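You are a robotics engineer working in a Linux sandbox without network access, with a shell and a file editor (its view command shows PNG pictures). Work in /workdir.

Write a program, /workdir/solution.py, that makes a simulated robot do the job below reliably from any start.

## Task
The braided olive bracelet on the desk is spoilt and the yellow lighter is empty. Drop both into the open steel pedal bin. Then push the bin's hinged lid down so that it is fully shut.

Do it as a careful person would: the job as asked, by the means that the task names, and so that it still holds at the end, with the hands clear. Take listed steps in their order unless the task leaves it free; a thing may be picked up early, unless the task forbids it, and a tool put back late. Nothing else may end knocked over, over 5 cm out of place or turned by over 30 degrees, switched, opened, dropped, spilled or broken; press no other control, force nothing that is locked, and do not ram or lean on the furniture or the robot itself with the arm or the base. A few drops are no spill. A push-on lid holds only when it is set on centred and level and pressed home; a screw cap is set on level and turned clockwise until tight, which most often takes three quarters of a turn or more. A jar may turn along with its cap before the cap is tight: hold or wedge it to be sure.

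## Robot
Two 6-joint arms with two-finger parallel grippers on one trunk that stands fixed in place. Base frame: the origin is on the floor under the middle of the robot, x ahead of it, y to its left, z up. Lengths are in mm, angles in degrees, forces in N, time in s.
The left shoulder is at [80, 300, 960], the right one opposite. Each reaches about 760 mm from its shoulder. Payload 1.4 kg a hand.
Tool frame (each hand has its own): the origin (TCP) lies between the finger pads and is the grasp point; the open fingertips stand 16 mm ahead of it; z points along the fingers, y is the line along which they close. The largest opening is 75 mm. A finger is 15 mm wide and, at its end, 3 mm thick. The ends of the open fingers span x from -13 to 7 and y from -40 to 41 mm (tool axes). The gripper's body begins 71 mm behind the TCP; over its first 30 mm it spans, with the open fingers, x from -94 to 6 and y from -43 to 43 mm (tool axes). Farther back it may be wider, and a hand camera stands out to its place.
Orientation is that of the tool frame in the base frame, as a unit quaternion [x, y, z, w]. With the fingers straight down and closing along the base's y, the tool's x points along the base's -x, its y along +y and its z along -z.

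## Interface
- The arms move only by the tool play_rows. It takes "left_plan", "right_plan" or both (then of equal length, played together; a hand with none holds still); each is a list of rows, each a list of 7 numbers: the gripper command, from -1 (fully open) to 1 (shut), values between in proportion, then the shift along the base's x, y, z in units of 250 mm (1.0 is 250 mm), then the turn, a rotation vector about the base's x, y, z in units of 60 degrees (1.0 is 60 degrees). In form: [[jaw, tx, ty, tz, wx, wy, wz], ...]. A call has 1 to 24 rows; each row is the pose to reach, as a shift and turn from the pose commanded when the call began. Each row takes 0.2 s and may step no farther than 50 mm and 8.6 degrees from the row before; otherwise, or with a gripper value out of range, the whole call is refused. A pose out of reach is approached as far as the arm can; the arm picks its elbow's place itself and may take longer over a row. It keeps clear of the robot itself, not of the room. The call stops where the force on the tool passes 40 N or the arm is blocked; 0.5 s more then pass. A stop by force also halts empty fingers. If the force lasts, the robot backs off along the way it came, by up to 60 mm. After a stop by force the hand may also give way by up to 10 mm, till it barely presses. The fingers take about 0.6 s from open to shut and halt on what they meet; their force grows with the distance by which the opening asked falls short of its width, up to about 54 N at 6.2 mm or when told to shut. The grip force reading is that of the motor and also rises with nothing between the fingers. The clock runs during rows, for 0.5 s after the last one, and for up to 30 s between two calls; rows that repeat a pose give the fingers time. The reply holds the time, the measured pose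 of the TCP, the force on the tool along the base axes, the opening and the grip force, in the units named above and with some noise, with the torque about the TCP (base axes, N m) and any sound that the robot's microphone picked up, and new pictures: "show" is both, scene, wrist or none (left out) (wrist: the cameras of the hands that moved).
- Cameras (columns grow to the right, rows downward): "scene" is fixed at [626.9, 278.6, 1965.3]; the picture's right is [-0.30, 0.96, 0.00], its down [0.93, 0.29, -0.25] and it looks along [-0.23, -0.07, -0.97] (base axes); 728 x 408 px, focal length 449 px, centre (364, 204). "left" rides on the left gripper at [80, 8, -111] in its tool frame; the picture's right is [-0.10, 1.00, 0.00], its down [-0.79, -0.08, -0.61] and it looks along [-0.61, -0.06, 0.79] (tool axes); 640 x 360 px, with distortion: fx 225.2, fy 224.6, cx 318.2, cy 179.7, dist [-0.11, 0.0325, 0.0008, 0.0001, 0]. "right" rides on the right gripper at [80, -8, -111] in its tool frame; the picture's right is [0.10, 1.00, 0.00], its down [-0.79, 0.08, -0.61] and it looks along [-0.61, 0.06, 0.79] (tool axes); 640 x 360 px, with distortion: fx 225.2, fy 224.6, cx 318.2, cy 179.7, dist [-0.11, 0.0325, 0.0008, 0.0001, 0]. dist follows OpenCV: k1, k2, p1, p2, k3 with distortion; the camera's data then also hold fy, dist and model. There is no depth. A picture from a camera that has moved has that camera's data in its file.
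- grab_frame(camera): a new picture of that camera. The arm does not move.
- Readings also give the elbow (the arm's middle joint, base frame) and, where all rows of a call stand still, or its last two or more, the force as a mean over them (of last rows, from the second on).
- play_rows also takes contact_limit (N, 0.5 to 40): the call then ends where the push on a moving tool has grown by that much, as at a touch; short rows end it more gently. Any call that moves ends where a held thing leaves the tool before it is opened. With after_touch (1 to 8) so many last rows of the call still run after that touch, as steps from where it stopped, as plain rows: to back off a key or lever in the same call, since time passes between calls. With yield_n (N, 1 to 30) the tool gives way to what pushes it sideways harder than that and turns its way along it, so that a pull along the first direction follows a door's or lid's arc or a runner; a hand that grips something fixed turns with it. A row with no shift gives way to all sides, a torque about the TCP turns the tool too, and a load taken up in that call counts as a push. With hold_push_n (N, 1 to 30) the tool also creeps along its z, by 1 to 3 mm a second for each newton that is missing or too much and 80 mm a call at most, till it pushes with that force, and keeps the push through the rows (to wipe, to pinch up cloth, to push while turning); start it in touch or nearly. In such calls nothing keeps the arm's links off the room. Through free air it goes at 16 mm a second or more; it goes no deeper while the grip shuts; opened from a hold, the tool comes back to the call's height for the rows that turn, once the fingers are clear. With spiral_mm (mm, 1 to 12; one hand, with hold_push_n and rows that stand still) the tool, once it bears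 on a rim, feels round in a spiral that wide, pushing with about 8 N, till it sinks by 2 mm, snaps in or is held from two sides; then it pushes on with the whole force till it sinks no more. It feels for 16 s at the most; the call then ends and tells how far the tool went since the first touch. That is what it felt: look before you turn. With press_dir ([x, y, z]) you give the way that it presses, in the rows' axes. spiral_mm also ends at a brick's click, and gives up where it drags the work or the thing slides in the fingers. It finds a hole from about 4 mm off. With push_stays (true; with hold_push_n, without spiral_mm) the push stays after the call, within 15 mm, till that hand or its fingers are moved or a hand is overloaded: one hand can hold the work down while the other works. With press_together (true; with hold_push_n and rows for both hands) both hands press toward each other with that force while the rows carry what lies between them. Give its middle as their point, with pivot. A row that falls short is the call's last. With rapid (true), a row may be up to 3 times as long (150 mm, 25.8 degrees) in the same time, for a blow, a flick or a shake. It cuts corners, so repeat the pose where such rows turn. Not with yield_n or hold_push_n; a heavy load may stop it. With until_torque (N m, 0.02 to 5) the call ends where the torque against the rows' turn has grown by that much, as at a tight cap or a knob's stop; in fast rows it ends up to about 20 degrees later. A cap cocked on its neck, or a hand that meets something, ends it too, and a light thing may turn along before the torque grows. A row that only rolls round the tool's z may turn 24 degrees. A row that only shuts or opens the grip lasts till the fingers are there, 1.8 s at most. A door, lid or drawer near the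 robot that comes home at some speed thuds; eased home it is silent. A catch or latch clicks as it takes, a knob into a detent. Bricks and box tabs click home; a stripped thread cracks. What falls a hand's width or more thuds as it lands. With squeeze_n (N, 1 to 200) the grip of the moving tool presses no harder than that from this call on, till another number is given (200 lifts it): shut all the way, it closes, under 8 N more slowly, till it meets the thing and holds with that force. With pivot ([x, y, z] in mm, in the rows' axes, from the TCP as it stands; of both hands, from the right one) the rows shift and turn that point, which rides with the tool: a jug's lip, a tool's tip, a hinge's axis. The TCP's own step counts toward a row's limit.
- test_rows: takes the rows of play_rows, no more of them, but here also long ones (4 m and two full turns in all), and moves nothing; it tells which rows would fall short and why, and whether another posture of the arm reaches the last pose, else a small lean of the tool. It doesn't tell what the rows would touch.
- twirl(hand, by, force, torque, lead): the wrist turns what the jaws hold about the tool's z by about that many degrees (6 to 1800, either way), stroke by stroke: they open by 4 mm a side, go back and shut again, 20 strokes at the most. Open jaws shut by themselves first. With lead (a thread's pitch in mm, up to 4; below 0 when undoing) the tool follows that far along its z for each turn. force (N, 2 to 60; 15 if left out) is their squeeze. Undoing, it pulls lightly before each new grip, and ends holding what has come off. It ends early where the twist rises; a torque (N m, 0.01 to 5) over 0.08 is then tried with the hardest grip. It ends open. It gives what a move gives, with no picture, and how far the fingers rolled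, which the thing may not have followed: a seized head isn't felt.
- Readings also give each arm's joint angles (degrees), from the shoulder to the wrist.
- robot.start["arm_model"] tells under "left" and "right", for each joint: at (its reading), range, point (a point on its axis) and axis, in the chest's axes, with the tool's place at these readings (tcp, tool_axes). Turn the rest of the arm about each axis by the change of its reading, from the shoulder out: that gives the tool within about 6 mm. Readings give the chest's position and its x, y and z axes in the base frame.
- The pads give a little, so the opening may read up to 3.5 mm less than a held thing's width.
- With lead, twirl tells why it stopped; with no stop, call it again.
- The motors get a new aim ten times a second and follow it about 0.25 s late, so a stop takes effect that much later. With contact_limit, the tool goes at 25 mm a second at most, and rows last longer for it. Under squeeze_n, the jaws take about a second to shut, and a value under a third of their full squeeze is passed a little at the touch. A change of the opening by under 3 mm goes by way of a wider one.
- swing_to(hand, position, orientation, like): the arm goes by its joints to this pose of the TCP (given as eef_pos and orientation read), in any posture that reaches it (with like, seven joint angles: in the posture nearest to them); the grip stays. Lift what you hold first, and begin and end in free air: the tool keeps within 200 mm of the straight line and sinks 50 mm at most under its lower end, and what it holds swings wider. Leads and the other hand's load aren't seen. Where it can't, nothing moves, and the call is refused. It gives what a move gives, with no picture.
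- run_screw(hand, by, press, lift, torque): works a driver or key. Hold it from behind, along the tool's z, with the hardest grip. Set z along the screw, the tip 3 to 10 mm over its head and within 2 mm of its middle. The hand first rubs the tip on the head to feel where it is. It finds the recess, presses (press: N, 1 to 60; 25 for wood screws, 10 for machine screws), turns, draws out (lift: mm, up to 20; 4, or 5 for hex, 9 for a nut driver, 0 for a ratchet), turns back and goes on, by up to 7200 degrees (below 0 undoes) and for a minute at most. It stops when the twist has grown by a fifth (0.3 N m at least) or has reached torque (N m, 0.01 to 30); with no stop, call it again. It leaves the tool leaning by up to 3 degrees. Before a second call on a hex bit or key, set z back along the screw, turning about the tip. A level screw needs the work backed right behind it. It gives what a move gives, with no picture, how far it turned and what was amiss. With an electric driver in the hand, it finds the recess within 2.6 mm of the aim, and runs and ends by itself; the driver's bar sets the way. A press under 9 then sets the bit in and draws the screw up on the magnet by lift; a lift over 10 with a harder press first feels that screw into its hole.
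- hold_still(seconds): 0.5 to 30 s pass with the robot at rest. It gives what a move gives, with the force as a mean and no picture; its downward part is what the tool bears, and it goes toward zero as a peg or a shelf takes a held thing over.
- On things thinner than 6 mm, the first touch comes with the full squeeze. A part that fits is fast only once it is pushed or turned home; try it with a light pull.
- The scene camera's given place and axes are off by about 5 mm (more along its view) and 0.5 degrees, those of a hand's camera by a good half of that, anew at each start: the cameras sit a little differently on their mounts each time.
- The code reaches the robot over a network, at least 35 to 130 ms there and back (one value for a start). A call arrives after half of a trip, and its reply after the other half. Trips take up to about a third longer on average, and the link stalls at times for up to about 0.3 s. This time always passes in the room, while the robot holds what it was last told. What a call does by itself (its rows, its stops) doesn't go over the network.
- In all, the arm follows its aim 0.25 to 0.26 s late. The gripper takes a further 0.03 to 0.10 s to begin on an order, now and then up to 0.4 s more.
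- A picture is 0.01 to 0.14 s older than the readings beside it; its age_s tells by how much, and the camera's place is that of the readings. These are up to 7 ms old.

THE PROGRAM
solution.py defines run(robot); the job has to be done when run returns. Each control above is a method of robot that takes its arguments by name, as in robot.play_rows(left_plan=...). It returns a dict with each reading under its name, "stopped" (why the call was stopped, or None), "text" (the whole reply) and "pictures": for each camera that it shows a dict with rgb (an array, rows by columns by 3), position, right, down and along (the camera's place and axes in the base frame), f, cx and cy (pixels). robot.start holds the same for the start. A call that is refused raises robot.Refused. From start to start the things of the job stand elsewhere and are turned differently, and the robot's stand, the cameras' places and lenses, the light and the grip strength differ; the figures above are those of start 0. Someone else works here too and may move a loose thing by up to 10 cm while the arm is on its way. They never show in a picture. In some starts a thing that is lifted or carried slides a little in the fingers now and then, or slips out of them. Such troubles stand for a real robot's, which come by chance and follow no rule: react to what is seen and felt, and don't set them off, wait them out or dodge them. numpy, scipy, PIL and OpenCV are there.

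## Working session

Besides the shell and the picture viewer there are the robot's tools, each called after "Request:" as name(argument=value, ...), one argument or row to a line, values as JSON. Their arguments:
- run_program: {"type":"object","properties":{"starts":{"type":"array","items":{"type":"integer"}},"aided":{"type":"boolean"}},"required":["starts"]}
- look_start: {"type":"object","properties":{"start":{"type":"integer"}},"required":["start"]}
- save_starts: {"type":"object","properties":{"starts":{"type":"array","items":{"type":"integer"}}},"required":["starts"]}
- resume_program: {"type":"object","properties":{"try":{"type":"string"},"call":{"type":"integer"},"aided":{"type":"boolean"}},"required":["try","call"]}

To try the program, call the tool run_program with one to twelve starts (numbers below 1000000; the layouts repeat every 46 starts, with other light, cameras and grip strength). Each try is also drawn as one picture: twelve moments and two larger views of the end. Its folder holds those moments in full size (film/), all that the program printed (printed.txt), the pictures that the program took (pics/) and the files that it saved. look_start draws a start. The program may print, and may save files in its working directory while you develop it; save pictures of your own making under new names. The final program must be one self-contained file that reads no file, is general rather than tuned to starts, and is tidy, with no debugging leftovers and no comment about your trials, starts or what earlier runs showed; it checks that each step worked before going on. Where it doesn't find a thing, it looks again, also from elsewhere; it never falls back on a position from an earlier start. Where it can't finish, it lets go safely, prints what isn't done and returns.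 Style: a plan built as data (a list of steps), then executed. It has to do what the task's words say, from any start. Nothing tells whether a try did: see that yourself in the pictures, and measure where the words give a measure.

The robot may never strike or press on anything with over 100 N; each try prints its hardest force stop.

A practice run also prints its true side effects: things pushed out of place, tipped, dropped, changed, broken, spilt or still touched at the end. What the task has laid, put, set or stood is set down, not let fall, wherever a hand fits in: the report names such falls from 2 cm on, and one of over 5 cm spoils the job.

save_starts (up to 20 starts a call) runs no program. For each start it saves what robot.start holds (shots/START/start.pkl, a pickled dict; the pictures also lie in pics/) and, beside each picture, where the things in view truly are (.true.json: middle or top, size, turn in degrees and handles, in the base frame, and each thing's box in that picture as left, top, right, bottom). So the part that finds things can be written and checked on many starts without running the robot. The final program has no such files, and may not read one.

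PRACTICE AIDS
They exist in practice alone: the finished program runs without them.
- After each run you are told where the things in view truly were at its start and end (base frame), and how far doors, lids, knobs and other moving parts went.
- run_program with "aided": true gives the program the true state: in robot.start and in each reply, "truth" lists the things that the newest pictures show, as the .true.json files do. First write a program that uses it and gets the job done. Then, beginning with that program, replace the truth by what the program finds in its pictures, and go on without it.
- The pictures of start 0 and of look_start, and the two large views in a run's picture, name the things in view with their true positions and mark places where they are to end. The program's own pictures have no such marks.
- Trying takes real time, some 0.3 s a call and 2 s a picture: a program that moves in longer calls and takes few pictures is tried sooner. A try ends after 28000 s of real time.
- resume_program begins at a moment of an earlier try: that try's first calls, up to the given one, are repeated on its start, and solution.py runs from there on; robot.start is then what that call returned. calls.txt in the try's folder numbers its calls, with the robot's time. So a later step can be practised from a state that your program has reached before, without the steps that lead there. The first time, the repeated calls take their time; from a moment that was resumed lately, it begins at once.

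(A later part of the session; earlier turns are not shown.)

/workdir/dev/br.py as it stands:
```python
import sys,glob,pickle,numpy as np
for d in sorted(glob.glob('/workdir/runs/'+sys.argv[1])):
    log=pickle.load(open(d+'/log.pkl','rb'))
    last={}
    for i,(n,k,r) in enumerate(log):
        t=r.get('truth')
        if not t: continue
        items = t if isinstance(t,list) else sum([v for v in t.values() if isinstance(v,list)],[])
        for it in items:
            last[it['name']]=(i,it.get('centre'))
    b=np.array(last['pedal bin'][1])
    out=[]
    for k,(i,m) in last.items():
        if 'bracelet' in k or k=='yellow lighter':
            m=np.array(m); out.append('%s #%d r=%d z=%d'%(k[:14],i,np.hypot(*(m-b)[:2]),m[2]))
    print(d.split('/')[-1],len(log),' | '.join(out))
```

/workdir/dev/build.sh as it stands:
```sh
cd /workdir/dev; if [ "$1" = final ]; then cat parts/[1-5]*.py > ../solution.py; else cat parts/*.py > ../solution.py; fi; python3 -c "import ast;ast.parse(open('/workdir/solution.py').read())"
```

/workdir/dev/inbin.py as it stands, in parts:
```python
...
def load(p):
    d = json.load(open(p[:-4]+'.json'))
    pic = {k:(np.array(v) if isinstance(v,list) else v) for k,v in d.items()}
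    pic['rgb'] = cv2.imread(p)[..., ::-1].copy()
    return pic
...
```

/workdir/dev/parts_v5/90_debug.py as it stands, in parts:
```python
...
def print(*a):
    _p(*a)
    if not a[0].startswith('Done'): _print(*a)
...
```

Request:
run_program(
  starts=[444820,539067,760523,732379,575704,655860,512371,43975,657502,825376,946782,445038],
  aided=true,
)

```text
start 444820: the program ran to its end; ended at 111 s after 62 calls; force stops 0; side effects: none; picture: runs/028_start444820/film.png
truly, at the start (base frame, mm): olive bracelet with the bare white core middle [143.0, 563.0, 760.0], turned -137.0 degrees; pedal bin middle [516.0, 233.0, 652.0], turned -170.0 degrees; yellow lighter middle [223.0, 398.0, 756.0], turned -48.0 degrees; pedal bin lid middle [542.0, 88.0, 954.0], turned to 94.0 degrees (shut 0.0, open 94.0); pedal middle [490.0, 381.0, 519.0], turned to -0.0 degrees (shut 0.0, open 6.0); loose spool end middle [291.0, 668.0, 755.0]; olive spool middle [233.0, 682.0, 818.0], turned -45.0 degrees; black chair middle [575.0, 200.0, 414.0], turned -135.0 degrees
truly, at the end (base frame, mm): pedal bin middle [516.0, 233.0, 652.0], turned -170.0 degrees; yellow lighter middle [533.0, 250.0, 510.0], turned -65.0 degrees; pedal bin lid middle [516.0, 234.0, 843.0], turned to -0.0 degrees (shut 0.0, open 94.0); olive spool middle [233.0, 682.0, 818.0], turned -45.0 degrees; loose spool end middle [291.0, 668.0, 755.0]; cracked phone middle [-17.0, 640.0, 754.0], turned -47.0 degrees
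truly, parts that move: pedal bin lid turns from 0 (shut) to 94 (open) degrees: 94 at the start, -0 to 94 on the way, -0 at the end; pedal turns from 0 (shut) to 6 (open) degrees: -0 at the start, -0 to -0 on the way, -0 at the end; lighter button slides from 0 (shut) to 4 (open) mm: -0 at the start, -0 to -0 on the way, -0 at the end
Trying again: the olive bracelet is not where it was seen.

start 539067: the program ran to its end; ended at 119 s after 66 calls; force stops 0; side effects: none; picture: runs/028_start539067/film.png
truly, at the start (base frame, mm): olive bracelet with the bare white core middle [544.0, 347.0, 760.0], turned -90.0 degrees; pedal bin middle [530.0, -200.0, 652.0], turned 145.0 degrees; yellow lighter middle [512.0, 124.0, 756.0], turned 102.0 degrees; pedal bin lid middle [445.0, -322.0, 954.0], turned to 94.0 degrees (shut 0.0, open 94.0); cracked phone middle [441.0, 465.0, 754.0], turned -92.0 degrees; bracelet tail middle [503.0, 465.0, 752.0]; cord offcut middle [587.0, 597.0, 752.0]; olive spool middle [647.0, 317.0, 818.0], turned -90.0 degrees; loose spool end middle [678.0, 267.0, 755.0]
truly, at the end (base frame, mm): pedal bin middle [530.0, -200.0, 652.0], turned 145.0 degrees; yellow lighter middle [560.0, -179.0, 513.0], turned -169.0 degrees; pedal bin lid middle [531.0, -199.0, 843.0], turned to -0.0 degrees (shut 0.0, open 94.0); cracked phone middle [441.0, 465.0, 754.0], turned -92.0 degrees; olive spool middle [647.0, 317.0, 818.0], turned -90.0 degrees; loose spool end middle [678.0, 267.0, 755.0]
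truly, parts that move: pedal bin lid turns from 0 (shut) to 94 (open) degrees: 94 at the start, -0 to 94 on the way, -0 at the end; lighter button slides from 0 (shut) to 4 (open) mm: -0 at the start, -0 to -0 on the way, -0 at the end; pedal turns from 0 (shut) to 6 (open) degrees: -0 at the start, -0 to -0 on the way, -0 at the end
Trying again: the yellow lighter is not where the hand was aiming.

start 760523: the program ran to its end; ended at 143 s after 75 calls; force stops 0; side effects: none; picture: runs/028_start760523/film.png
truly, at the start (base frame, mm): olive bracelet with the bare white core middle [281.0, 277.0, 760.0], turned -45.0 degrees; pedal bin middle [658.0, -120.0, 652.0], turned -170.0 degrees; yellow lighter middle [308.0, 128.0, 756.0], turned -148.0 degrees; pedal bin lid middle [684.0, -266.0, 954.0], turned to 94.0 degrees (shut 0.0, open 94.0); olive spool middle [375.0, 328.0, 818.0], turned -45.0 degrees; bracelet tail middle [168.0, 330.0, 752.0]; lighter button middle [335.0, 152.0, 755.0], slid to -0.0 (shut 0.0, open 4.0); cracked phone middle [125.0, 287.0, 754.0], turned -47.0 degrees
truly, at the end (base frame, mm): pedal bin middle [658.0, -120.0, 652.0], turned -170.0 degrees; yellow lighter middle [676.0, -139.0, 523.0], turned 134.0 degrees; pedal bin lid middle [658.0, -119.0, 843.0], turned to -0.0 degrees (shut 0.0, open 94.0); olive spool middle [375.0, 328.0, 818.0], turned -45.0 degrees; loose spool end middle [432.0, 315.0, 755.0]; cracked phone middle [125.0, 287.0, 754.0], turned -47.0 degrees
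truly, parts that move: pedal bin lid turns from 0 (shut) to 94 (open) degrees: 94 at the start, -0 to 94 on the way, -0 at the end; lighter button slides from 0 (shut) to 4 (open) mm: -0 at the start, -0 to -0 on the way, -0 at the end; phone side key slides from 0 (shut) to 2 (open) mm: -0 at the start, -0 to -0 on the way, -0 at the end; pedal turns from 0 (shut) to 6 (open) degrees: -0 at the start, -0 to -0 on the way, -0 at the end
Trying again: the yellow lighter is not where the hand was aiming.

start 732379: the program ran to its end; ended at 103 s after 59 calls; force stops 0; side effects: none; picture: runs/028_start732379/film.png
truly, at the start (base frame, mm): olive bracelet with the bare white core middle [544.0, 397.0, 760.0], turned -90.0 degrees; pedal bin middle [530.0, -150.0, 652.0], turned 145.0 degrees; yellow lighter middle [640.0, 115.0, 756.0], turned -105.0 degrees; pedal bin lid middle [445.0, -271.0, 954.0], turned to 94.0 degrees (shut 0.0, open 94.0); cracked phone middle [441.0, 515.0, 754.0], turned -92.0 degrees; bracelet tail middle [503.0, 515.0, 752.0]; olive spool middle [647.0, 367.0, 818.0], turned -90.0 degrees; black chair middle [548.0, -215.0, 414.0], turned -180.0 degrees
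truly, at the end (base frame, mm): pedal bin middle [530.0, -150.0, 652.0], turned 145.0 degrees; yellow lighter middle [548.0, -116.0, 519.0], turned -32.0 degrees; pedal bin lid middle [531.0, -149.0, 843.0], turned to -0.0 degrees (shut 0.0, open 94.0); cracked phone middle [441.0, 515.0, 754.0], turned -92.0 degrees; olive spool middle [647.0, 367.0, 818.0], turned -90.0 degrees; loose spool end middle [678.0, 317.0, 755.0]
truly, parts that move: pedal bin lid turns from 0 (shut) to 94 (open) degrees: 94 at the start, -0 to 94 on the way, -0 at the end; lighter button slides from 0 (shut) to 4 (open) mm: -0 at the start, -0 to -0 on the way, -0 at the end; pedal turns from 0 (shut) to 6 (open) degrees: -0 at the start, -0 to -0 on the way, -0 at the end

start 575704: the program ran to its end; ended at 106 s after 58 calls; force stops 0; side effects: none; picture: runs/028_start575704/film.png
truly, at the start (base frame, mm): olive bracelet with the bare white core middle [560.0, 449.0, 760.0], turned 92.0 degrees; pedal bin middle [530.0, -200.0, 652.0], turned 145.0 degrees; yellow lighter middle [495.0, 14.0, 756.0], turned -156.0 degrees; pedal bin lid middle [445.0, -321.0, 954.0], turned to 94.0 degrees (shut 0.0, open 94.0); cracked phone middle [441.0, 465.0, 754.0], turned -92.0 degrees; cord offcut middle [587.0, 597.0, 752.0]; cord offcut middle [624.0, 593.0, 752.0]; bracelet tail middle [605.0, 333.0, 753.0]; olive spool middle [647.0, 317.0, 818.0], turned -90.0 degrees; loose spool end middle [678.0, 267.0, 755.0]
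truly, at the end (base frame, mm): pedal bin middle [530.0, -200.0, 652.0], turned 145.0 degrees; yellow lighter middle [588.0, -285.0, 544.0], turned -66.0 degrees; pedal bin lid middle [531.0, -199.0, 843.0], turned to -0.0 degrees (shut 0.0, open 94.0); cracked phone middle [441.0, 465.0, 754.0], turned -92.0 degrees; olive spool middle [647.0, 317.0, 818.0], turned -90.0 degrees; loose spool end middle [678.0, 267.0, 755.0]
truly, parts that move: pedal bin lid turns from 0 (shut) to 94 (open) degrees: 94 at the start, -0 to 94 on the way, -0 at the end; lighter button slides from 0 (shut) to 4 (open) mm: -0 at the start, -0 to -0 on the way, -0 at the end; phone side key slides from 0 (shut) to 2 (open) mm: -0 at the start, -0 to -0 on the way, -0 at the end; pedal turns from 0 (shut) to 6 (open) degrees: -0 at the start, -0 to -0 on the way, -0 at the end

start 655860: the program ran to its end; ended at 137 s after 66 calls; force stops 0; side effects: none; picture: runs/028_start655860/film.png
truly, at the start (base frame, mm): olive bracelet with the bare white core middle [281.0, 206.0, 760.0], turned -45.0 degrees; pedal bin middle [658.0, -191.0, 652.0], turned -170.0 degrees; yellow lighter middle [400.0, 147.0, 756.0], turned 94.0 degrees; pedal bin lid middle [684.0, -337.0, 954.0], turned to 94.0 degrees (shut 0.0, open 94.0); olive spool middle [375.0, 257.0, 818.0], turned -45.0 degrees; loose spool end middle [432.0, 244.0, 755.0]; lighter button middle [409.0, 112.0, 755.0], slid to -0.0 (shut 0.0, open 4.0); bracelet tail middle [168.0, 260.0, 752.0]; cracked phone middle [125.0, 216.0, 754.0], turned -47.0 degrees
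truly, at the end (base frame, mm): pedal bin middle [658.0, -191.0, 652.0], turned -170.0 degrees; pedal bin lid middle [658.0, -190.0, 843.0], turned to -0.0 degrees (shut 0.0, open 94.0); olive spool middle [375.0, 257.0, 818.0], turned -45.0 degrees; loose spool end middle [432.0, 244.0, 755.0]; cracked phone middle [125.0, 216.0, 754.0], turned -47.0 degrees
truly, parts that move: pedal bin lid turns from 0 (shut) to 94 (open) degrees: 94 at the start, -0 to 94 on the way, -0 at the end; lighter button slides from 0 (shut) to 4 (open) mm: -0 at the start, -0 to -0 on the way, -0 at the end; phone side key slides from 0 (shut) to 2 (open) mm: -0 at the start, -0 to -0 on the way, -0 at the end; pedal turns from 0 (shut) to 6 (open) degrees: -0 at the start, -0 to -0 on the way, -0 at the end
Trying again: the olive bracelet is not where it was seen.

start 512371: the program ran to its end; ended at 125 s after 62 calls; force stops 0; side effects: none; picture: runs/028_start512371/film.png
truly, at the start (base frame, mm): olive bracelet with the bare white core middle [97.0, 512.0, 760.0], turned -130.0 degrees; pedal bin middle [481.0, 198.0, 652.0], turned -170.0 degrees; yellow lighter middle [226.0, 414.0, 756.0], turned 38.0 degrees; pedal bin lid middle [507.0, 52.0, 954.0], turned to 94.0 degrees (shut 0.0, open 94.0); pedal middle [455.0, 346.0, 519.0], turned to -0.0 degrees (shut 0.0, open 6.0); loose spool end middle [256.0, 633.0, 755.0]; olive spool middle [198.0, 646.0, 818.0], turned -45.0 degrees; black chair middle [539.0, 164.0, 414.0], turned -135.0 degrees
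truly, at the end (base frame, mm): pedal bin middle [481.0, 198.0, 652.0], turned -170.0 degrees; yellow lighter middle [578.0, 171.0, 516.0], turned 78.0 degrees; pedal bin lid middle [481.0, 199.0, 843.0], turned to -0.0 degrees (shut 0.0, open 94.0); olive spool middle [198.0, 646.0, 818.0], turned -45.0 degrees; loose spool end middle [256.0, 633.0, 755.0]; phone side key middle [-20.0, 628.0, 754.0], slid to -0.0 (shut 0.0, open 2.0); cracked phone middle [-52.0, 605.0, 754.0], turned -47.0 degrees
truly, parts that move: pedal bin lid turns from 0 (shut) to 94 (open) degrees: 94 at the start, -0 to 94 on the way, -0 at the end; pedal turns from 0 (shut) to 6 (open) degrees: -0 at the start, -0 to -0 on the way, -0 at the end; lighter button slides from 0 (shut) to 4 (open) mm: -0 at the start, -0 to -0 on the way, -0 at the end; phone side key slides from 0 (shut) to 2 (open) mm: -0 at the start, -0 to -0 on the way, -0 at the end

start 43975: the program ran to its end; ended at 113 s after 69 calls; force stops 0; side effects: none; picture: runs/028_start43975/film.png
truly, at the start (base frame, mm): olive bracelet with the bare white core middle [609.0, 394.0, 760.0], turned 167.0 degrees; pedal bin middle [630.0, -100.0, 652.0], turned 145.0 degrees; yellow lighter middle [536.0, 170.0, 756.0], turned -149.0 degrees; pedal bin lid middle [545.0, -221.0, 954.0], turned to 94.0 degrees (shut 0.0, open 94.0); cracked phone middle [541.0, 565.0, 754.0], turned -92.0 degrees; bracelet tail middle [628.0, 501.0, 752.0]; lighter button middle [563.0, 194.0, 755.0], slid to -0.0 (shut 0.0, open 4.0)
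truly, at the end (base frame, mm): pedal bin middle [630.0, -100.0, 652.0], turned 145.0 degrees; yellow lighter middle [612.0, -133.0, 510.0], turned 147.0 degrees; pedal bin lid middle [631.0, -99.0, 843.0], turned to -0.0 degrees (shut 0.0, open 94.0); cracked phone middle [541.0, 565.0, 754.0], turned -92.0 degrees
truly, parts that move: pedal bin lid turns from 0 (shut) to 94 (open) degrees: 94 at the start, -0 to 94 on the way, -0 at the end; lighter button slides from 0 (shut) to 4 (open) mm: -0 at the start, -0 to -0 on the way, -0 at the end
Trying again: the yellow lighter is not where the hand was aiming.

start 657502: the program ran to its end; ended at 112 s after 62 calls; force stops 0; side effects: none; picture: runs/028_start657502/film.png
truly, at the start (base frame, mm): olive bracelet with the bare white core middle [456.0, 342.0, 760.0], turned 78.0 degrees; pedal bin middle [480.0, -150.0, 652.0], turned 145.0 degrees; yellow lighter middle [410.0, 174.0, 756.0], turned -105.0 degrees; pedal bin lid middle [395.0, -271.0, 954.0], turned to 94.0 degrees (shut 0.0, open 94.0); lighter button middle [414.0, 211.0, 755.0], slid to -0.0 (shut 0.0, open 4.0); bracelet tail middle [473.0, 219.0, 752.0]; olive spool middle [597.0, 367.0, 818.0], turned -90.0 degrees; cracked phone middle [391.0, 515.0, 754.0], turned -92.0 degrees; loose spool end middle [628.0, 317.0, 755.0]; cord offcut middle [537.0, 647.0, 752.0]; cord offcut middle [574.0, 643.0, 752.0]; black chair middle [498.0, -215.0, 414.0], turned -180.0 degrees
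truly, at the end (base frame, mm): pedal bin middle [480.0, -150.0, 652.0], turned 145.0 degrees; yellow lighter middle [473.0, -107.0, 510.0], turned -178.0 degrees; pedal bin lid middle [481.0, -149.0, 843.0], turned to -0.0 degrees (shut 0.0, open 94.0); cracked phone middle [391.0, 515.0, 754.0], turned -92.0 degrees; olive spool middle [597.0, 367.0, 818.0], turned -90.0 degrees
truly, parts that move: pedal bin lid turns from 0 (shut) to 94 (open) degrees: 94 at the start, -0 to 94 on the way, -0 at the end; lighter button slides from 0 (shut) to 4 (open) mm: -0 at the start, -0 to -0 on the way, -0 at the end; pedal turns from 0 (shut) to 6 (open) degrees: -0 at the start, -0 to -0 on the way, -0 at the end

start 825376: the program ran to its end; ended at 115 s after 65 calls; force stops 0; side effects: none; picture: runs/028_start825376/film.png
truly, at the start (base frame, mm): olive bracelet with the bare white core middle [230.0, 378.0, 760.0], turned 49.0 degrees; pedal bin middle [658.0, -120.0, 652.0], turned -170.0 degrees; yellow lighter middle [329.0, 33.0, 756.0], turned -86.0 degrees; pedal bin lid middle [684.0, -266.0, 954.0], turned to 94.0 degrees (shut 0.0, open 94.0); olive spool middle [375.0, 328.0, 818.0], turned -45.0 degrees; bracelet tail middle [171.0, 339.0, 752.0]; cracked phone middle [125.0, 287.0, 754.0], turned -47.0 degrees; lighter button middle [320.0, 68.0, 755.0], slid to -0.0 (shut 0.0, open 4.0); cord offcut middle [134.0, 484.0, 752.0]
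truly, at the end (base frame, mm): pedal bin middle [658.0, -120.0, 652.0], turned -170.0 degrees; yellow lighter middle [691.0, -148.0, 519.0], turned -46.0 degrees; pedal bin lid middle [658.0, -119.0, 843.0], turned to -0.0 degrees (shut 0.0, open 94.0); olive spool middle [375.0, 328.0, 818.0], turned -45.0 degrees; loose spool end middle [432.0, 315.0, 755.0]; cord offcut middle [134.0, 484.0, 752.0]
truly, parts that move: pedal bin lid turns from 0 (shut) to 94 (open) degrees: 94 at the start, -0 to 94 on the way, -0 at the end; lighter button slides from 0 (shut) to 4 (open) mm: -0 at the start, -0 to -0 on the way, -0 at the end; phone side key slides from 0 (shut) to 2 (open) mm: -0 at the start, -0 to -0 on the way, -0 at the end; pedal turns from 0 (shut) to 6 (open) degrees: -0 at the start, -0 to -0 on the way, -0 at the end

start 946782: the program ran to its end; ended at 105 s after 60 calls; force stops 0; side effects: none; picture: runs/028_start946782/film.png
truly, at the start (base frame, mm): olive bracelet with the bare white core middle [576.0, 478.0, 760.0], turned 82.0 degrees; pedal bin middle [530.0, -200.0, 652.0], turned 145.0 degrees; yellow lighter middle [393.0, 93.0, 756.0], turned 135.0 degrees; pedal bin lid middle [445.0, -321.0, 954.0], turned to 94.0 degrees (shut 0.0, open 94.0); cracked phone middle [441.0, 465.0, 754.0], turned -92.0 degrees; cord offcut middle [587.0, 597.0, 752.0]; cord offcut middle [624.0, 593.0, 752.0]; bracelet tail middle [601.0, 356.0, 752.0]; olive spool middle [647.0, 317.0, 818.0], turned -90.0 degrees; loose spool end middle [678.0, 267.0, 755.0]
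truly, at the end (base frame, mm): pedal bin middle [530.0, -200.0, 652.0], turned 145.0 degrees; yellow lighter middle [546.0, -196.0, 516.0], turned 163.0 degrees; pedal bin lid middle [531.0, -199.0, 843.0], turned to -0.0 degrees (shut 0.0, open 94.0); cracked phone middle [441.0, 465.0, 754.0], turned -92.0 degrees; olive spool middle [647.0, 317.0, 818.0], turned -90.0 degrees
truly, parts that move: pedal bin lid turns from 0 (shut) to 94 (open) degrees: 94 at the start, -0 to 94 on the way, -0 at the end; lighter button slides from 0 (shut) to 4 (open) mm: -0 at the start, -0 to -0 on the way, -0 at the end; phone side key slides from 0 (shut) to 2 (open) mm: -0 at the start, -0 to -0 on the way, -0 at the end

start 445038: the program ran to its end; ended at 114 s after 69 calls; force stops 0; side effects: none; picture: runs/028_start445038/film.png
truly, at the start (base frame, mm): olive bracelet with the bare white core middle [472.0, 348.0, 760.0], turned 168.0 degrees; pedal bin middle [530.0, -150.0, 652.0], turned 145.0 degrees; yellow lighter middle [515.0, 232.0, 756.0], turned -5.0 degrees; pedal bin lid middle [445.0, -271.0, 954.0], turned to 94.0 degrees (shut 0.0, open 94.0); lighter button middle [478.0, 229.0, 755.0], slid to -0.0 (shut 0.0, open 4.0); bracelet tail middle [513.0, 456.0, 752.0]; cracked phone middle [441.0, 515.0, 754.0], turned -92.0 degrees; olive spool middle [647.0, 367.0, 818.0], turned -90.0 degrees; loose spool end middle [678.0, 317.0, 755.0]; cord offcut middle [587.0, 647.0, 752.0]; cord offcut middle [624.0, 643.0, 752.0]; black chair middle [548.0, -215.0, 414.0], turned -180.0 degrees
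truly, at the end (base frame, mm): pedal bin middle [530.0, -150.0, 652.0], turned 145.0 degrees; yellow lighter middle [548.0, -187.0, 515.0], turned 20.0 degrees; pedal bin lid middle [531.0, -149.0, 843.0], turned to -0.0 degrees (shut 0.0, open 94.0); cracked phone middle [441.0, 515.0, 754.0], turned -92.0 degrees; olive spool middle [647.0, 367.0, 818.0], turned -90.0 degrees; loose spool end middle [678.0, 317.0, 755.0]
truly, parts that move: pedal bin lid turns from 0 (shut) to 94 (open) degrees: 94 at the start, -0 to 94 on the way, -0 at the end; lighter button slides from 0 (shut) to 4 (open) mm: -0 at the start, -0 to -0 on the way, -0 at the end; pedal turns from 0 (shut) to 6 (open) degrees: -0 at the start, -0 to -0 on the way, -0 at the end; phone side key slides from 0 (shut) to 2 (open) mm: -0 at the start, -0 to -0 on the way, -0 at the end
```

```bash
cd /workdir/dev; python3 br.py '028*'; grep -H -v '^Done' ../runs/028*/printed.txt
```

```text
028_start43975 70 olive bracelet #69 r=59 z=514 | yellow lighter #69 r=37 z=510 | bracelet tail #26 r=93 z=517
028_start444820 63 olive bracelet #52 r=84 z=552 | yellow lighter #62 r=24 z=510 | bracelet tail #23 r=98 z=554
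028_start445038 70 olive bracelet #58 r=30 z=514 | yellow lighter #69 r=41 z=515 | bracelet tail #51 r=81 z=512
028_start512371 63 olive bracelet #52 r=59 z=512 | yellow lighter #62 r=100 z=516 | bracelet tail #51 r=42 z=508
028_start539067 67 olive bracelet #66 r=39 z=512 | yellow lighter #66 r=36 z=513 | bracelet tail #24 r=50 z=514
028_start575704 59 olive bracelet #58 r=40 z=514 | yellow lighter #58 r=102 z=544 | bracelet tail #56 r=79 z=507
028_start655860 67 olive bracelet #54 r=54 z=514 | yellow lighter #66 r=33 z=519 | bracelet tail #40 r=57 z=516
028_start657502 63 olive bracelet #62 r=61 z=516 | yellow lighter #62 r=43 z=510 | bracelet tail #59 r=73 z=506
028_start732379 60 olive bracelet #25 r=46 z=512 | yellow lighter #59 r=38 z=519 | bracelet tail #24 r=24 z=508
028_start760523 76 olive bracelet #65 r=48 z=516 | yellow lighter #75 r=26 z=523 | bracelet tail #23 r=52 z=857
028_start825376 66 olive bracelet #56 r=50 z=516 | yellow lighter #65 r=43 z=519 | bracelet tail #28 r=63 z=507
028_start946782 61 olive bracelet #60 r=8 z=514 | yellow lighter #60 r=16 z=516 | bracelet tail #58 r=44 z=517
../runs/028_start43975/printed.txt:Trying again: the yellow lighter is not where the hand was aiming.
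../runs/028_start444820/printed.txt:Trying again: the olive bracelet is not where it was seen.
../runs/028_start539067/printed.txt:Trying again: the yellow lighter is not where the hand was aiming.
../runs/028_start655860/printed.txt:Trying again: the olive bracelet is not where it was seen.
../runs/028_start760523/printed.txt:Trying again: the yellow lighter is not where the hand was aiming.
```

```bash
cd /workdir/dev; python3 summ.py '028_start444820' | cut -c1-420;  python3 summ.py '028_start655860' | cut -c1-420; python3 summ.py '028_start512371' | cut -c1-420; python3 - <<'EOF'
import re,glob
# scores of scene sightings that were false (far from the true thing or thing already in the bin)
import pickle, numpy as np
rows=[]
for d in sorted(glob.glob('/workdir/runs/02[678]*')):
    log=pickle.load(open(d+'/log.pkl','rb')); k=0; true={}
    for l in open(d+'/dbg.txt'):
        m=re.match(r'\s+#(\d+)',l)
        if m:
            for kk in range(k,int(m[1])+1):
                for t in log[kk][2].get('truth',[]): true[t['name'][:8]]=t['centre']
            k=int(m[1])
        m=re.match(r'\s+see (bracelet|lighter) (\S) \[(.*?), (.*?), .*\] \S+ (\S+)',l)
        if m:
            t=true.get({'bracelet':'olive br','lighter':'yellow l'}[m[1]])
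            if t is None: continue
            false=np.hypot(float(m[3])-t[0],float(m[4])-t[1])>50
            rows.append((m[1],m[2],false,float(m[5]),d[14:],k,m[3],m[4]))
for n in ('bracelet','lighter'):
    for c in 'Sw':
        F=sorted([r for r in rows if r[:3]==(n,c,True)],key=lambda r:-r[3]); T=sorted([r for r in rows if r[:3]==(n,c,False)],key=lambda r:r[3])
        print(n,c,'false',[r[3:] for r in F[:4]],'\n      true',[r[3] for r in T[:6]])
EOF
```

```text
== 028_start444820
  S.bin(520,237)1.06 
   S.sp(244,678)0.70 S.br(156,564)0.88 Gl[l24 c0 s-15 r60] w.br(132,573,-8)1.18 Gl[l24 c0 s0 r61] w.br(139,574,-16)1.20 m6/6 <dz8 F7> m0/0 GAP5.0 <letgo held [519, 251, 938] off 15 lean 9 yz -0.17> w.brIN(624,194)0.48 S.br(209,378)0.49 Gl[l-17 c5 s0 r53] w.br(269,233,+16)0.30 <Trying again: the olive bracelet is not where it was seen.> S.br(32,446)0.00 
   S.li(496,450)0.10 LOOK S.li(235,400)0.94 Gl[l-17 c-3 s-10 r39] w.li(224,399,-16)1.51 Gl[l-23 c-3 s0 r34] w.li(223,397,-16)1.61 m4/4 <dz3 F10> m0/1 GAP23.6 <letgo held [520, 249, 908] off 13 lean 10 yz 0.18> THUD S.li(498,450)0.08 
   S.br(185,328)0.13 S.li(499,451)0.08 
   <push right elbow [69, 31] lean [80, 70]> THUD S.bin(623,109)0.21 
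   <push left elbow [44, 73] lean [50, 30]> <dz5 F9> S.bin(620,109)0.24 
   <cpu 33>
== 028_start655860
  S.bin(661,-183)1.21 
   S.sp(372,262)0.37 S.br(279,214)0.77 Gl[l-17 c0 s-15 r47] w.br(281,170,-16)0.92 Gl[l-17 c-5 s0 r46] w.br(274,174,-16)1.01 m2/7 <dz1 F8> m1/2 GAP5.0 <letgo held [654, -174, 968] off 10 lean 79 yz 0.49> THUD S.br(244,-651)0.25 
   S.li(399,158)1.34 Gl[l-23 c-6 s-30 r37] w.li(392,113,-16)1.52 Gl[l-24 c0 s-25 r60] w.li(391,111,-16)1.31 Gl[l-24 c0 s-25 r60] w.li(389,123,-16)1.67 m4/12 <dz-1 F9> m0/0 GAP23.6 <letgo held [646, -163, 926] off 23 lean 69 yz -0.47> THUD S.li(421,244)0.11 
   S.br(186,238)0.51 Gl[l-17 c-10 s30 r31] w.br(326,174,-16)0.04 <Trying again: the olive bracelet is not where it was seen.> S.br(244,-651)0.24 S.li(527,-66)0.14 
   <push right elbow [77, 99] lean [80, 70]> THUD S.bin(782,-283)0.21 
   <push right elbow [49, 59] lean [50, 40]> <dz-4 F7> S.bin(782,-283)0.21 
   <cpu 48>
== 028_start512371
  S.bin(494,203)0.99 
   S.sp(210,652)0.68 S.br(191,585)0.49 Gl[l-24 c0 s-15 r37] w.br(93,520,+0)0.93 Gl[l-5 c-5 s-15 r55] w.br(84,511,-8)0.96 Gl[l-5 c-5 s0 r58] w.br(86,513,+0)0.95 m1/2 <dz2 F17> m0/0 GAP7.0 <letgo held [495, 216, 903] off 13 lean 0 yz 00> THUD S.br(275,682)0.19 
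   S.li(240,421)1.12 Gl[l-23 c3 s10 r48] w.li(216,418,-16)1.87 Gl[l-23 c6 s25 r38] w.li(220,418,-8)1.61 m5/6 <dz2 F10> m1/3 GAP23.7 <letgo held [489, 218, 935] off 16 lean 9 yz -0.17> THUD S.li(253,638)0.14 
   S.br(275,682)0.20 S.li(255,653)0.17 
   <push right elbow [60, 37] lean [65, 60]> THUD S.bin(596,76)0.17 
   <push left elbow [65, 98] lean [35, 30]> <dz6 F11> S.bin(595,76)0.17 
   <cpu 32>
bracelet S false [(0.52, '027_start917789', 45, '341.0', '240.0'), (0.51, '028_start655860', 45, '186.0', '238.0'), (0.49, '028_start444820', 22, '209.0', '378.0'), (0.49, '028_start512371', 5, '191.0', '585.0')] 
      true [0.4, 0.54, 0.62, 0.64, 0.65, 0.65]
bracelet w false [(0.3, '028_start444820', 24, '269.0', '233.0'), (0.2, '027_start917789', 47, '385.0', '343.0'), (0.04, '028_start655860', 47, '326.0', '174.0')] 
      true [0.6, 0.67, 0.85, 0.92, 0.92, 0.92]
lighter S false [(0.24, '027_start133078', 44, '386.0', '349.0'), (0.21, '026_start855997', 45, '174.0', '239.0'), (0.21, '027_start133078', 40, '386.0', '349.0'), (0.2, '026_start782468', 43, '414.0', '19.0')] 
      true [0.43, 0.56, 0.67, 0.68, 0.7, 0.71]
lighter w false [] 
      true [0.64, 1.0, 1.03, 1.05, 1.13, 1.13]
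```

```bash
cd /workdir; bash dev/build.sh final; cp solution.py dev/final_029.py; md5sum solution.py; grep -nE 'pickle|open\(|truth|dbg|_Spy' solution.py; awk 'length>120' solution.py | wc -l; python3 -m pyflakes solution.py 2>&1 | head -3; for s in 915387 57525 720513 828734 123631 268525 909431 614065 713568 314510 353949 427502; do ls -d runs/*start$s shots/$s 2>/dev/null; done
```

```text
2693e7a8d063499b3faddc7e9480eacf  solution.py
1285:    def lid_stands_open(self):
1352:            if not self.lid_stands_open():
1363:            if self.lid_stands_open():
0
python3.13: No module named pyflakes
```

Request:
run_program(
  starts=[915387,57525,720513,828734,123631,268525,909431,614065,713568,314510,353949,427502],
)

```text
start 915387: the program ran to its end; ended at 104 s after 61 calls; force stops 0; side effects: none; picture: runs/029_start915387/film.png
truly, at the start (base frame, mm): olive bracelet with the bare white core middle [544.0, 347.0, 760.0], turned -90.0 degrees; pedal bin middle [530.0, -200.0, 652.0], turned 145.0 degrees; yellow lighter middle [531.0, 88.0, 756.0], turned 42.0 degrees; pedal bin lid middle [445.0, -321.0, 954.0], turned to 94.0 degrees (shut 0.0, open 94.0); cracked phone middle [441.0, 465.0, 754.0], turned -92.0 degrees; bracelet tail middle [503.0, 465.0, 752.0]; cord offcut middle [587.0, 597.0, 752.0]; cord offcut middle [624.0, 593.0, 752.0]; olive spool middle [647.0, 317.0, 818.0], turned -90.0 degrees; loose spool end middle [678.0, 267.0, 755.0]
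truly, at the end (base frame, mm): pedal bin middle [530.0, -200.0, 652.0], turned 145.0 degrees; yellow lighter middle [566.0, -174.0, 519.0], turned -102.0 degrees; pedal bin lid middle [531.0, -199.0, 843.0], turned to -0.0 degrees (shut 0.0, open 94.0); cracked phone middle [441.0, 465.0, 754.0], turned -92.0 degrees; olive spool middle [647.0, 317.0, 818.0], turned -90.0 degrees; loose spool end middle [678.0, 267.0, 755.0]
truly, parts that move: pedal bin lid turns from 0 (shut) to 94 (open) degrees: 94 at the start, -0 to 94 on the way, -0 at the end; lighter button slides from 0 (shut) to 4 (open) mm: -0 at the start, -0 to -0 on the way, -0 at the end; pedal turns from 0 (shut) to 6 (open) degrees: -0 at the start, -0 to -0 on the way, -0 at the end
Done: find the open bin.
Done: drop the olive bracelet into the bin.
Done: drop the yellow lighter into the bin.
Done: see that neither is left on the desk.
Done: push the bin's lid over.
Done: press the lid fully shut.
Done: take the hands clear.

start 57525: the program ran to its end; ended at 103 s after 56 calls; force stops 0; side effects: none; picture: runs/029_start57525/film.png
truly, at the start (base frame, mm): olive bracelet with the bare white core middle [210.0, 630.0, 760.0], turned -45.0 degrees; pedal bin middle [587.0, 233.0, 652.0], turned -170.0 degrees; yellow lighter middle [296.0, 495.0, 756.0], turned 171.0 degrees; pedal bin lid middle [613.0, 88.0, 954.0], turned to 94.0 degrees (shut 0.0, open 94.0); lighter button middle [332.0, 496.0, 755.0], slid to -0.0 (shut 0.0, open 4.0); loose spool end middle [362.0, 668.0, 755.0]; olive spool middle [304.0, 682.0, 818.0], turned -45.0 degrees; pedal middle [561.0, 381.0, 519.0], turned to -0.0 degrees (shut 0.0, open 6.0)
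truly, at the end (base frame, mm): pedal bin middle [587.0, 233.0, 652.0], turned -170.0 degrees; yellow lighter middle [588.0, 238.0, 510.0], turned -129.0 degrees; pedal bin lid middle [587.0, 234.0, 843.0], turned to -0.0 degrees (shut 0.0, open 94.0); olive spool middle [304.0, 682.0, 818.0], turned -45.0 degrees; loose spool end middle [362.0, 668.0, 755.0]; cracked phone middle [54.0, 640.0, 754.0], turned -47.0 degrees
truly, parts that move: pedal bin lid turns from 0 (shut) to 94 (open) degrees: 94 at the start, -0 to 94 on the way, -0 at the end; lighter button slides from 0 (shut) to 4 (open) mm: -0 at the start, -0 to -0 on the way, -0 at the end; pedal turns from 0 (shut) to 6 (open) degrees: -0 at the start, -0 to -0 on the way, -0 at the end
Done: find the open bin.
Done: drop the olive bracelet into the bin.
Done: drop the yellow lighter into the bin.
Done: see that neither is left on the desk.
Done: push the bin's lid over.
Done: press the lid fully shut.
Done: take the hands clear.

start 720513: the program ran to its end; ended at 110 s after 65 calls; force stops 0; side effects: none; picture: runs/029_start720513/film.png
truly, at the start (base frame, mm): olive bracelet with the bare white core middle [634.0, 455.0, 760.0], turned -150.0 degrees; pedal bin middle [530.0, -200.0, 652.0], turned 145.0 degrees; yellow lighter middle [614.0, 32.0, 756.0], turned 110.0 degrees; pedal bin lid middle [445.0, -321.0, 954.0], turned to 94.0 degrees (shut 0.0, open 94.0); cracked phone middle [441.0, 465.0, 754.0], turned -92.0 degrees; cord offcut middle [587.0, 597.0, 752.0]; cord offcut middle [624.0, 593.0, 752.0]; olive spool middle [647.0, 317.0, 818.0], turned -90.0 degrees; bracelet tail middle [714.0, 550.0, 752.0]; loose spool end middle [678.0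, 267.0, 755.0]
truly, at the end (base frame, mm): pedal bin middle [530.0, -200.0, 652.0], turned 145.0 degrees; yellow lighter middle [456.0, -225.0, 510.0], turned 153.0 degrees; pedal bin lid middle [531.0, -199.0, 843.0], turned to -0.0 degrees (shut 0.0, open 94.0); cracked phone middle [441.0, 465.0, 754.0], turned -92.0 degrees; olive spool middle [647.0, 317.0, 818.0], turned -90.0 degrees
truly, parts that move: pedal bin lid turns from 0 (shut) to 94 (open) degrees: 94 at the start, -0 to 94 on the way, -0 at the end; lighter button slides from 0 (shut) to 4 (open) mm: -0 at the start, -0 to -0 on the way, -0 at the end
Done: find the open bin.
Done: drop the olive bracelet into the bin.
Done: drop the yellow lighter into the bin.
Done: see that neither is left on the desk.
Done: push the bin's lid over.
Done: press the lid fully shut.
Done: take the hands clear.

start 828734: the program ran to its end; ended at 156 s after 80 calls; force stops 0; side effects: none; picture: runs/029_start828734/film.png
truly, at the start (base frame, mm): olive bracelet with the bare white core middle [230.0, 378.0, 760.0], turned 49.0 degrees; pedal bin middle [658.0, -120.0, 652.0], turned -170.0 degrees; yellow lighter middle [329.0, 33.0, 756.0], turned -86.0 degrees; pedal bin lid middle [684.0, -266.0, 954.0], turned to 94.0 degrees (shut 0.0, open 94.0); olive spool middle [375.0, 328.0, 818.0], turned -45.0 degrees; loose spool end middle [432.0, 315.0, 755.0]; bracelet tail middle [171.0, 339.0, 752.0]; cracked phone middle [125.0, 287.0, 754.0], turned -47.0 degrees; lighter button middle [320.0, 68.0, 755.0], slid to -0.0 (shut 0.0, open 4.0); cord offcut middle [134.0, 484.0, 752.0]
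truly, at the end (base frame, mm): pedal bin middle [658.0, -120.0, 652.0], turned -170.0 degrees; yellow lighter middle [643.0, -148.0, 510.0], turned -33.0 degrees; pedal bin lid middle [658.0, -119.0, 843.0], turned to -0.0 degrees (shut 0.0, open 94.0); olive spool middle [375.0, 328.0, 818.0], turned -45.0 degrees; loose spool end middle [432.0, 315.0, 755.0]; cracked phone middle [125.0, 287.0, 754.0], turned -47.0 degrees; cord offcut middle [134.0, 484.0, 752.0]
truly, parts that move: pedal bin lid turns from 0 (shut) to 94 (open) degrees: 94 at the start, -0 to 94 on the way, -0 at the end; lighter button slides from 0 (shut) to 4 (open) mm: -0 at the start, -0 to -0 on the way, -0 at the end; phone side key slides from 0 (shut) to 2 (open) mm: -0 at the start, -0 to -0 on the way, -0 at the end; pedal turns from 0 (shut) to 6 (open) degrees: -0 at the start, -0 to -0 on the way, -0 at the end
Done: find the open bin.
Done: drop the olive bracelet into the bin.
Trying again: the yellow lighter is not where the hand was aiming.
Done: drop the yellow lighter into the bin.
Done: see that neither is left on the desk.
Done: push the bin's lid over.
Done: press the lid fully shut.
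Done: take the hands clear.

start 123631: the program ran to its end; ended at 118 s after 59 calls; force stops 0; side effects: none; picture: runs/029_start123631/film.png
truly, at the start (base frame, mm): olive bracelet with the bare white core middle [281.0, 206.0, 760.0], turned -45.0 degrees; pedal bin middle [658.0, -191.0, 652.0], turned -170.0 degrees; yellow lighter middle [523.0, 55.0, 756.0], turned -100.0 degrees; pedal bin lid middle [684.0, -337.0, 954.0], turned to 94.0 degrees (shut 0.0, open 94.0); olive spool middle [375.0, 257.0, 818.0], turned -45.0 degrees; loose spool end middle [432.0, 244.0, 755.0]; lighter button middle [523.0, 92.0, 755.0], slid to -0.0 (shut 0.0, open 4.0); bracelet tail middle [168.0, 260.0, 752.0]; cracked phone middle [125.0, 216.0, 754.0], turned -47.0 degrees
truly, at the end (base frame, mm): pedal bin middle [658.0, -191.0, 652.0], turned -170.0 degrees; yellow lighter middle [618.0, -215.0, 522.0], turned -90.0 degrees; pedal bin lid middle [658.0, -190.0, 843.0], turned to -0.0 degrees (shut 0.0, open 94.0); olive spool middle [375.0, 257.0, 818.0], turned -45.0 degrees; loose spool end middle [432.0, 244.0, 755.0]; cracked phone middle [125.0, 216.0, 754.0], turned -47.0 degrees
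truly, parts that move: pedal bin lid turns from 0 (shut) to 94 (open) degrees: 94 at the start, -0 to 94 on the way, -0 at the end; lighter button slides from 0 (shut) to 4 (open) mm: -0 at the start, -0 to -0 on the way, -0 at the end; phone side key slides from 0 (shut) to 2 (open) mm: -0 at the start, -0 to -0 on the way, -0 at the end; pedal turns from 0 (shut) to 6 (open) degrees: -0 at the start, -0 to -0 on the way, -0 at the end
Done: find the open bin.
Done: drop the olive bracelet into the bin.
Done: drop the yellow lighter into the bin.
Done: see that neither is left on the desk.
Done: push the bin's lid over.
Done: press the lid fully shut.
Done: take the hands clear.

start 268525: the program ran to its end; ended at 113 s after 65 calls; force stops 0; side effects: none; picture: runs/029_start268525/film.png
truly, at the start (base frame, mm): olive bracelet with the bare white core middle [97.0, 512.0, 760.0], turned -130.0 degrees; pedal bin middle [481.0, 198.0, 652.0], turned -170.0 degrees; yellow lighter middle [226.0, 414.0, 756.0], turned 38.0 degrees; pedal bin lid middle [507.0, 52.0, 954.0], turned to 94.0 degrees (shut 0.0, open 94.0); pedal middle [455.0, 346.0, 519.0], turned to -0.0 degrees (shut 0.0, open 6.0); loose spool end middle [256.0, 633.0, 755.0]; olive spool middle [198.0, 646.0, 818.0], turned -45.0 degrees; black chair middle [539.0, 164.0, 414.0], turned -135.0 degrees
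truly, at the end (base frame, mm): pedal bin middle [481.0, 198.0, 652.0], turned -170.0 degrees; yellow lighter middle [427.0, 204.0, 512.0], turned 13.0 degrees; pedal bin lid middle [481.0, 199.0, 843.0], turned to -0.0 degrees (shut 0.0, open 94.0); olive spool middle [198.0, 646.0, 818.0], turned -45.0 degrees; loose spool end middle [256.0, 633.0, 755.0]; cracked phone middle [-52.0, 605.0, 754.0], turned -47.0 degrees
truly, parts that move: pedal bin lid turns from 0 (shut) to 94 (open) degrees: 94 at the start, -0 to 94 on the way, -0 at the end; pedal turns from 0 (shut) to 6 (open) degrees: -0 at the start, -0 to -0 on the way, -0 at the end; lighter button slides from 0 (shut) to 4 (open) mm: -0 at the start, -0 to -0 on the way, -0 at the end; phone side key slides from 0 (shut) to 2 (open) mm: -0 at the start, -0 to -0 on the way, -0 at the end
Done: find the open bin.
Done: drop the olive bracelet into the bin.
Trying again: the yellow lighter is no longer under the hand.
Done: drop the yellow lighter into the bin.
Done: see that neither is left on the desk.
Done: push the bin's lid over.
Done: press the lid fully shut.
Done: take the hands clear.

start 909431: the program ran to its end; ended at 121 s after 74 calls; force stops 0; side effects: none; picture: runs/029_start909431/film.png
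truly, at the start (base frame, mm): olive bracelet with the bare white core middle [544.0, 347.0, 760.0], turned -90.0 degrees; pedal bin middle [530.0, -200.0, 652.0], turned 145.0 degrees; yellow lighter middle [526.0, 230.0, 756.0], turned 130.0 degrees; pedal bin lid middle [445.0, -321.0, 954.0], turned to 94.0 degrees (shut 0.0, open 94.0); cracked phone middle [441.0, 465.0, 754.0], turned -92.0 degrees; bracelet tail middle [503.0, 465.0, 752.0]; cord offcut middle [587.0, 597.0, 752.0]; cord offcut middle [624.0, 593.0, 752.0]; olive spool middle [647.0, 317.0, 818.0], turned -90.0 degrees; lighter button middle [554.0, 207.0, 755.0], slid to -0.0 (shut 0.0, open 4.0); loose spool end middle [678.0, 267.0, 755.0]
truly, at the end (base frame, mm): pedal bin middle [530.0, -200.0, 652.0], turned 145.0 degrees; yellow lighter middle [515.0, -261.0, 510.0], turned 134.0 degrees; pedal bin lid middle [531.0, -199.0, 843.0], turned to -0.0 degrees (shut 0.0, open 94.0); cracked phone middle [441.0, 465.0, 754.0], turned -92.0 degrees; olive spool middle [647.0, 317.0, 818.0], turned -90.0 degrees; loose spool end middle [678.0, 267.0, 755.0]
truly, parts that move: pedal bin lid turns from 0 (shut) to 94 (open) degrees: 94 at the start, -0 to 94 on the way, -0 at the end; lighter button slides from 0 (shut) to 4 (open) mm: -0 at the start, -0 to -0 on the way, -0 at the end; pedal turns from 0 (shut) to 6 (open) degrees: -0 at the start, -0 to -0 on the way, -0 at the end
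Done: find the open bin.
Done: drop the olive bracelet into the bin.
The yellow lighter has slipped out of the fingers.
Done: drop the yellow lighter into the bin.
Done: see that neither is left on the desk.
Done: push the bin's lid over.
Done: press the lid fully shut.
Done: take the hands clear.

start 614065: the program ran to its end; ended at 96 s after 58 calls; force stops 0; side effects: none; picture: runs/029_start614065/film.png
truly, at the start (base frame, mm): olive bracelet with the bare white core middle [544.0, 347.0, 760.0], turned -90.0 degrees; pedal bin middle [530.0, -200.0, 652.0], turned 145.0 degrees; yellow lighter middle [526.0, 230.0, 756.0], turned 130.0 degrees; pedal bin lid middle [446.0, -320.0, 954.0], turned to 93.3 degrees (shut 0.0, open 94.0); cracked phone middle [441.0, 465.0, 754.0], turned -92.0 degrees; bracelet tail middle [503.0, 465.0, 752.0]; cord offcut middle [587.0, 597.0, 752.0]; cord offcut middle [624.0, 593.0, 752.0]; olive spool middle [647.0, 317.0, 818.0], turned -90.0 degrees; loose spool end middle [678.0, 267.0, 755.0]
truly, at the end (base frame, mm): pedal bin middle [530.0, -200.0, 652.0], turned 145.0 degrees; yellow lighter middle [598.0, -189.0, 510.0], turned 38.0 degrees; pedal bin lid middle [531.0, -199.0, 843.0], turned to -0.0 degrees (shut 0.0, open 94.0); cracked phone middle [441.0, 465.0, 754.0], turned -92.0 degrees; olive spool middle [647.0, 317.0, 818.0], turned -90.0 degrees; loose spool end middle [678.0, 267.0, 755.0]
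truly, parts that move: pedal bin lid turns from 0 (shut) to 94 (open) degrees: 93.3 at the start, -0 to 94 on the way, -0 at the end; lighter button slides from 0 (shut) to 4 (open) mm: -0 at the start, -0 to -0 on the way, -0 at the end
Done: find the open bin.
Done: drop the olive bracelet into the bin.
Done: drop the yellow lighter into the bin.
Done: see that neither is left on the desk.
Done: push the bin's lid over.
Done: press the lid fully shut.
Done: take the hands clear.

start 713568: the program ran to its end; ended at 110 s after 66 calls; force stops 0; side effects: none; picture: runs/029_start713568/film.png
truly, at the start (base frame, mm): olive bracelet with the bare white core middle [594.0, 397.0, 760.0], turned -90.0 degrees; pedal bin middle [580.0, -150.0, 652.0], turned 145.0 degrees; yellow lighter middle [554.0, 102.0, 756.0], turned 53.0 degrees; pedal bin lid middle [495.0, -271.0, 954.0], turned to 94.0 degrees (shut 0.0, open 94.0); cracked phone middle [491.0, 515.0, 754.0], turned -92.0 degrees; bracelet tail middle [553.0, 515.0, 752.0]; olive spool middle [697.0, 367.0, 818.0], turned -90.0 degrees
truly, at the end (base frame, mm): pedal bin middle [580.0, -150.0, 652.0], turned 145.0 degrees; yellow lighter middle [594.0, -214.0, 510.0], turned -31.0 degrees; pedal bin lid middle [581.0, -149.0, 843.0], turned to -0.0 degrees (shut 0.0, open 94.0); cracked phone middle [491.0, 515.0, 754.0], turned -92.0 degrees; olive spool middle [697.0, 367.0, 818.0], turned -90.0 degrees
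truly, parts that move: pedal bin lid turns from 0 (shut) to 94 (open) degrees: 94 at the start, -0 to 94 on the way, -0 at the end; lighter button slides from 0 (shut) to 4 (open) mm: -0 at the start, -0 to -0 on the way, -0 at the end; pedal turns from 0 (shut) to 6 (open) degrees: -0 at the start, -0 to -0 on the way, -0 at the end
Done: find the open bin.
Done: drop the olive bracelet into the bin.
Done: drop the yellow lighter into the bin.
Done: see that neither is left on the desk.
Done: push the bin's lid over.
Done: press the lid fully shut.
Done: take the hands clear.

start 314510: the program ran to its end; ended at 108 s after 59 calls; force stops 0; side effects: none; picture: runs/029_start314510/film.png
truly, at the start (base frame, mm): olive bracelet with the bare white core middle [641.0, 508.0, 760.0], turned -14.0 degrees; pedal bin middle [580.0, -150.0, 652.0], turned 145.0 degrees; yellow lighter middle [457.0, 219.0, 756.0], turned -158.0 degrees; pedal bin lid middle [495.0, -271.0, 954.0], turned to 94.0 degrees (shut 0.0, open 94.0); cracked phone middle [491.0, 515.0, 754.0], turned -92.0 degrees; bracelet tail middle [558.0, 523.0, 752.0]; cord offcut middle [637.0, 647.0, 752.0]; lighter button middle [488.0, 238.0, 755.0], slid to -0.0 (shut 0.0, open 4.0); olive spool middle [697.0, 367.0, 818.0], turned -90.0 degrees
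truly, at the end (base frame, mm): pedal bin middle [580.0, -150.0, 652.0], turned 145.0 degrees; yellow lighter middle [611.0, -155.0, 521.0], turned 115.0 degrees; pedal bin lid middle [581.0, -149.0, 843.0], turned to -0.0 degrees (shut 0.0, open 94.0); cracked phone middle [491.0, 515.0, 754.0], turned -92.0 degrees; olive spool middle [697.0, 367.0, 818.0], turned -90.0 degrees
truly, parts that move: pedal bin lid turns from 0 (shut) to 94 (open) degrees: 94 at the start, -0 to 94 on the way, -0 at the end; lighter button slides from 0 (shut) to 4 (open) mm: -0 at the start, -0 to -0 on the way, -0 at the end
Done: find the open bin.
Done: drop the olive bracelet into the bin.
Done: drop the yellow lighter into the bin.
Done: see that neither is left on the desk.
Done: push the bin's lid over.
Done: press the lid fully shut.
Done: take the hands clear.

start 353949: the program ran to its end; ended at 134 s after 77 calls; force stops 0; side effects: none; picture: runs/029_start353949/film.png
truly, at the start (base frame, mm): olive bracelet with the bare white core middle [210.0, 630.0, 760.0], turned -45.0 degrees; pedal bin middle [587.0, 233.0, 652.0], turned -170.0 degrees; yellow lighter middle [296.0, 495.0, 756.0], turned 171.0 degrees; pedal bin lid middle [613.0, 88.0, 954.0], turned to 94.0 degrees (shut 0.0, open 94.0); lighter button middle [332.0, 496.0, 755.0], slid to -0.0 (shut 0.0, open 4.0); olive spool middle [304.0, 682.0, 818.0], turned -45.0 degrees
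truly, at the end (base frame, mm): olive bracelet with the bare white core middle [582.0, 249.0, 514.0], turned -172.0 degrees; pedal bin middle [587.0, 233.0, 652.0], turned -170.0 degrees; pedal bin lid middle [587.0, 234.0, 843.0], turned to -0.0 degrees (shut 0.0, open 94.0); olive spool middle [304.0, 682.0, 818.0], turned -45.0 degrees; cracked phone middle [54.0, 640.0, 754.0], turned -47.0 degrees
truly, parts that move: pedal bin lid turns from 0 (shut) to 94 (open) degrees: 94 at the start, -0 to 94 on the way, -0 at the end; lighter button slides from 0 (shut) to 4 (open) mm: -0 at the start, -0 to -0 on the way, -0 at the end; pedal turns from 0 (shut) to 6 (open) degrees: -0 at the start, -0 to -0 on the way, -0 at the end
Done: find the open bin.
Done: drop the olive bracelet into the bin.
Trying again: the yellow lighter is not where the hand was aiming.
Done: drop the yellow lighter into the bin.
Trying again: the yellow lighter is not where it was seen.
Done: see that neither is left on the desk.
Done: push the bin's lid over.
Done: press the lid fully shut.
Done: take the hands clear.

start 427502: the program ran to its end; ended at 102 s after 59 calls; force stops 0; side effects: none; picture: runs/029_start427502/film.png
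truly, at the start (base frame, mm): olive bracelet with the bare white core middle [456.0, 342.0, 760.0], turned 78.0 degrees; pedal bin middle [480.0, -150.0, 652.0], turned 145.0 degrees; yellow lighter middle [410.0, 174.0, 756.0], turned -105.0 degrees; pedal bin lid middle [395.0, -271.0, 954.0], turned to 94.0 degrees (shut 0.0, open 94.0); lighter button middle [414.0, 211.0, 755.0], slid to -0.0 (shut 0.0, open 4.0); bracelet tail middle [473.0, 219.0, 752.0]; olive spool middle [597.0, 367.0, 818.0], turned -90.0 degrees; cracked phone middle [391.0, 515.0, 754.0], turned -92.0 degrees; loose spool end middle [628.0, 317.0, 755.0]; cord offcut middle [537.0, 647.0, 752.0]; cord offcut middle [574.0, 643.0, 752.0]; black chair middle [498.0, -215.0, 414.0], turned -180.0 degrees
truly, at the end (base frame, mm): pedal bin middle [480.0, -150.0, 652.0], turned 145.0 degrees; yellow lighter middle [493.0, -147.0, 528.0], turned -130.0 degrees; pedal bin lid middle [481.0, -149.0, 843.0], turned to -0.0 degrees (shut 0.0, open 94.0); cracked phone middle [391.0, 515.0, 754.0], turned -92.0 degrees; olive spool middle [597.0, 367.0, 818.0], turned -90.0 degrees; loose spool end middle [628.0, 317.0, 755.0]
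truly, parts that move: pedal bin lid turns from 0 (shut) to 94 (open) degrees: 94 at the start, -0 to 94 on the way, -0 at the end; lighter button slides from 0 (shut) to 4 (open) mm: -0 at the start, -0 to -0 on the way, -0 at the end; pedal turns from 0 (shut) to 6 (open) degrees: -0 at the start, -0 to -0 on the way, -0 at the end
Done: find the open bin.
Done: drop the olive bracelet into the bin.
Done: drop the yellow lighter into the bin.
Done: see that neither is left on the desk.
Done: push the bin's lid over.
Done: press the lid fully shut.
Done: take the hands clear.
```

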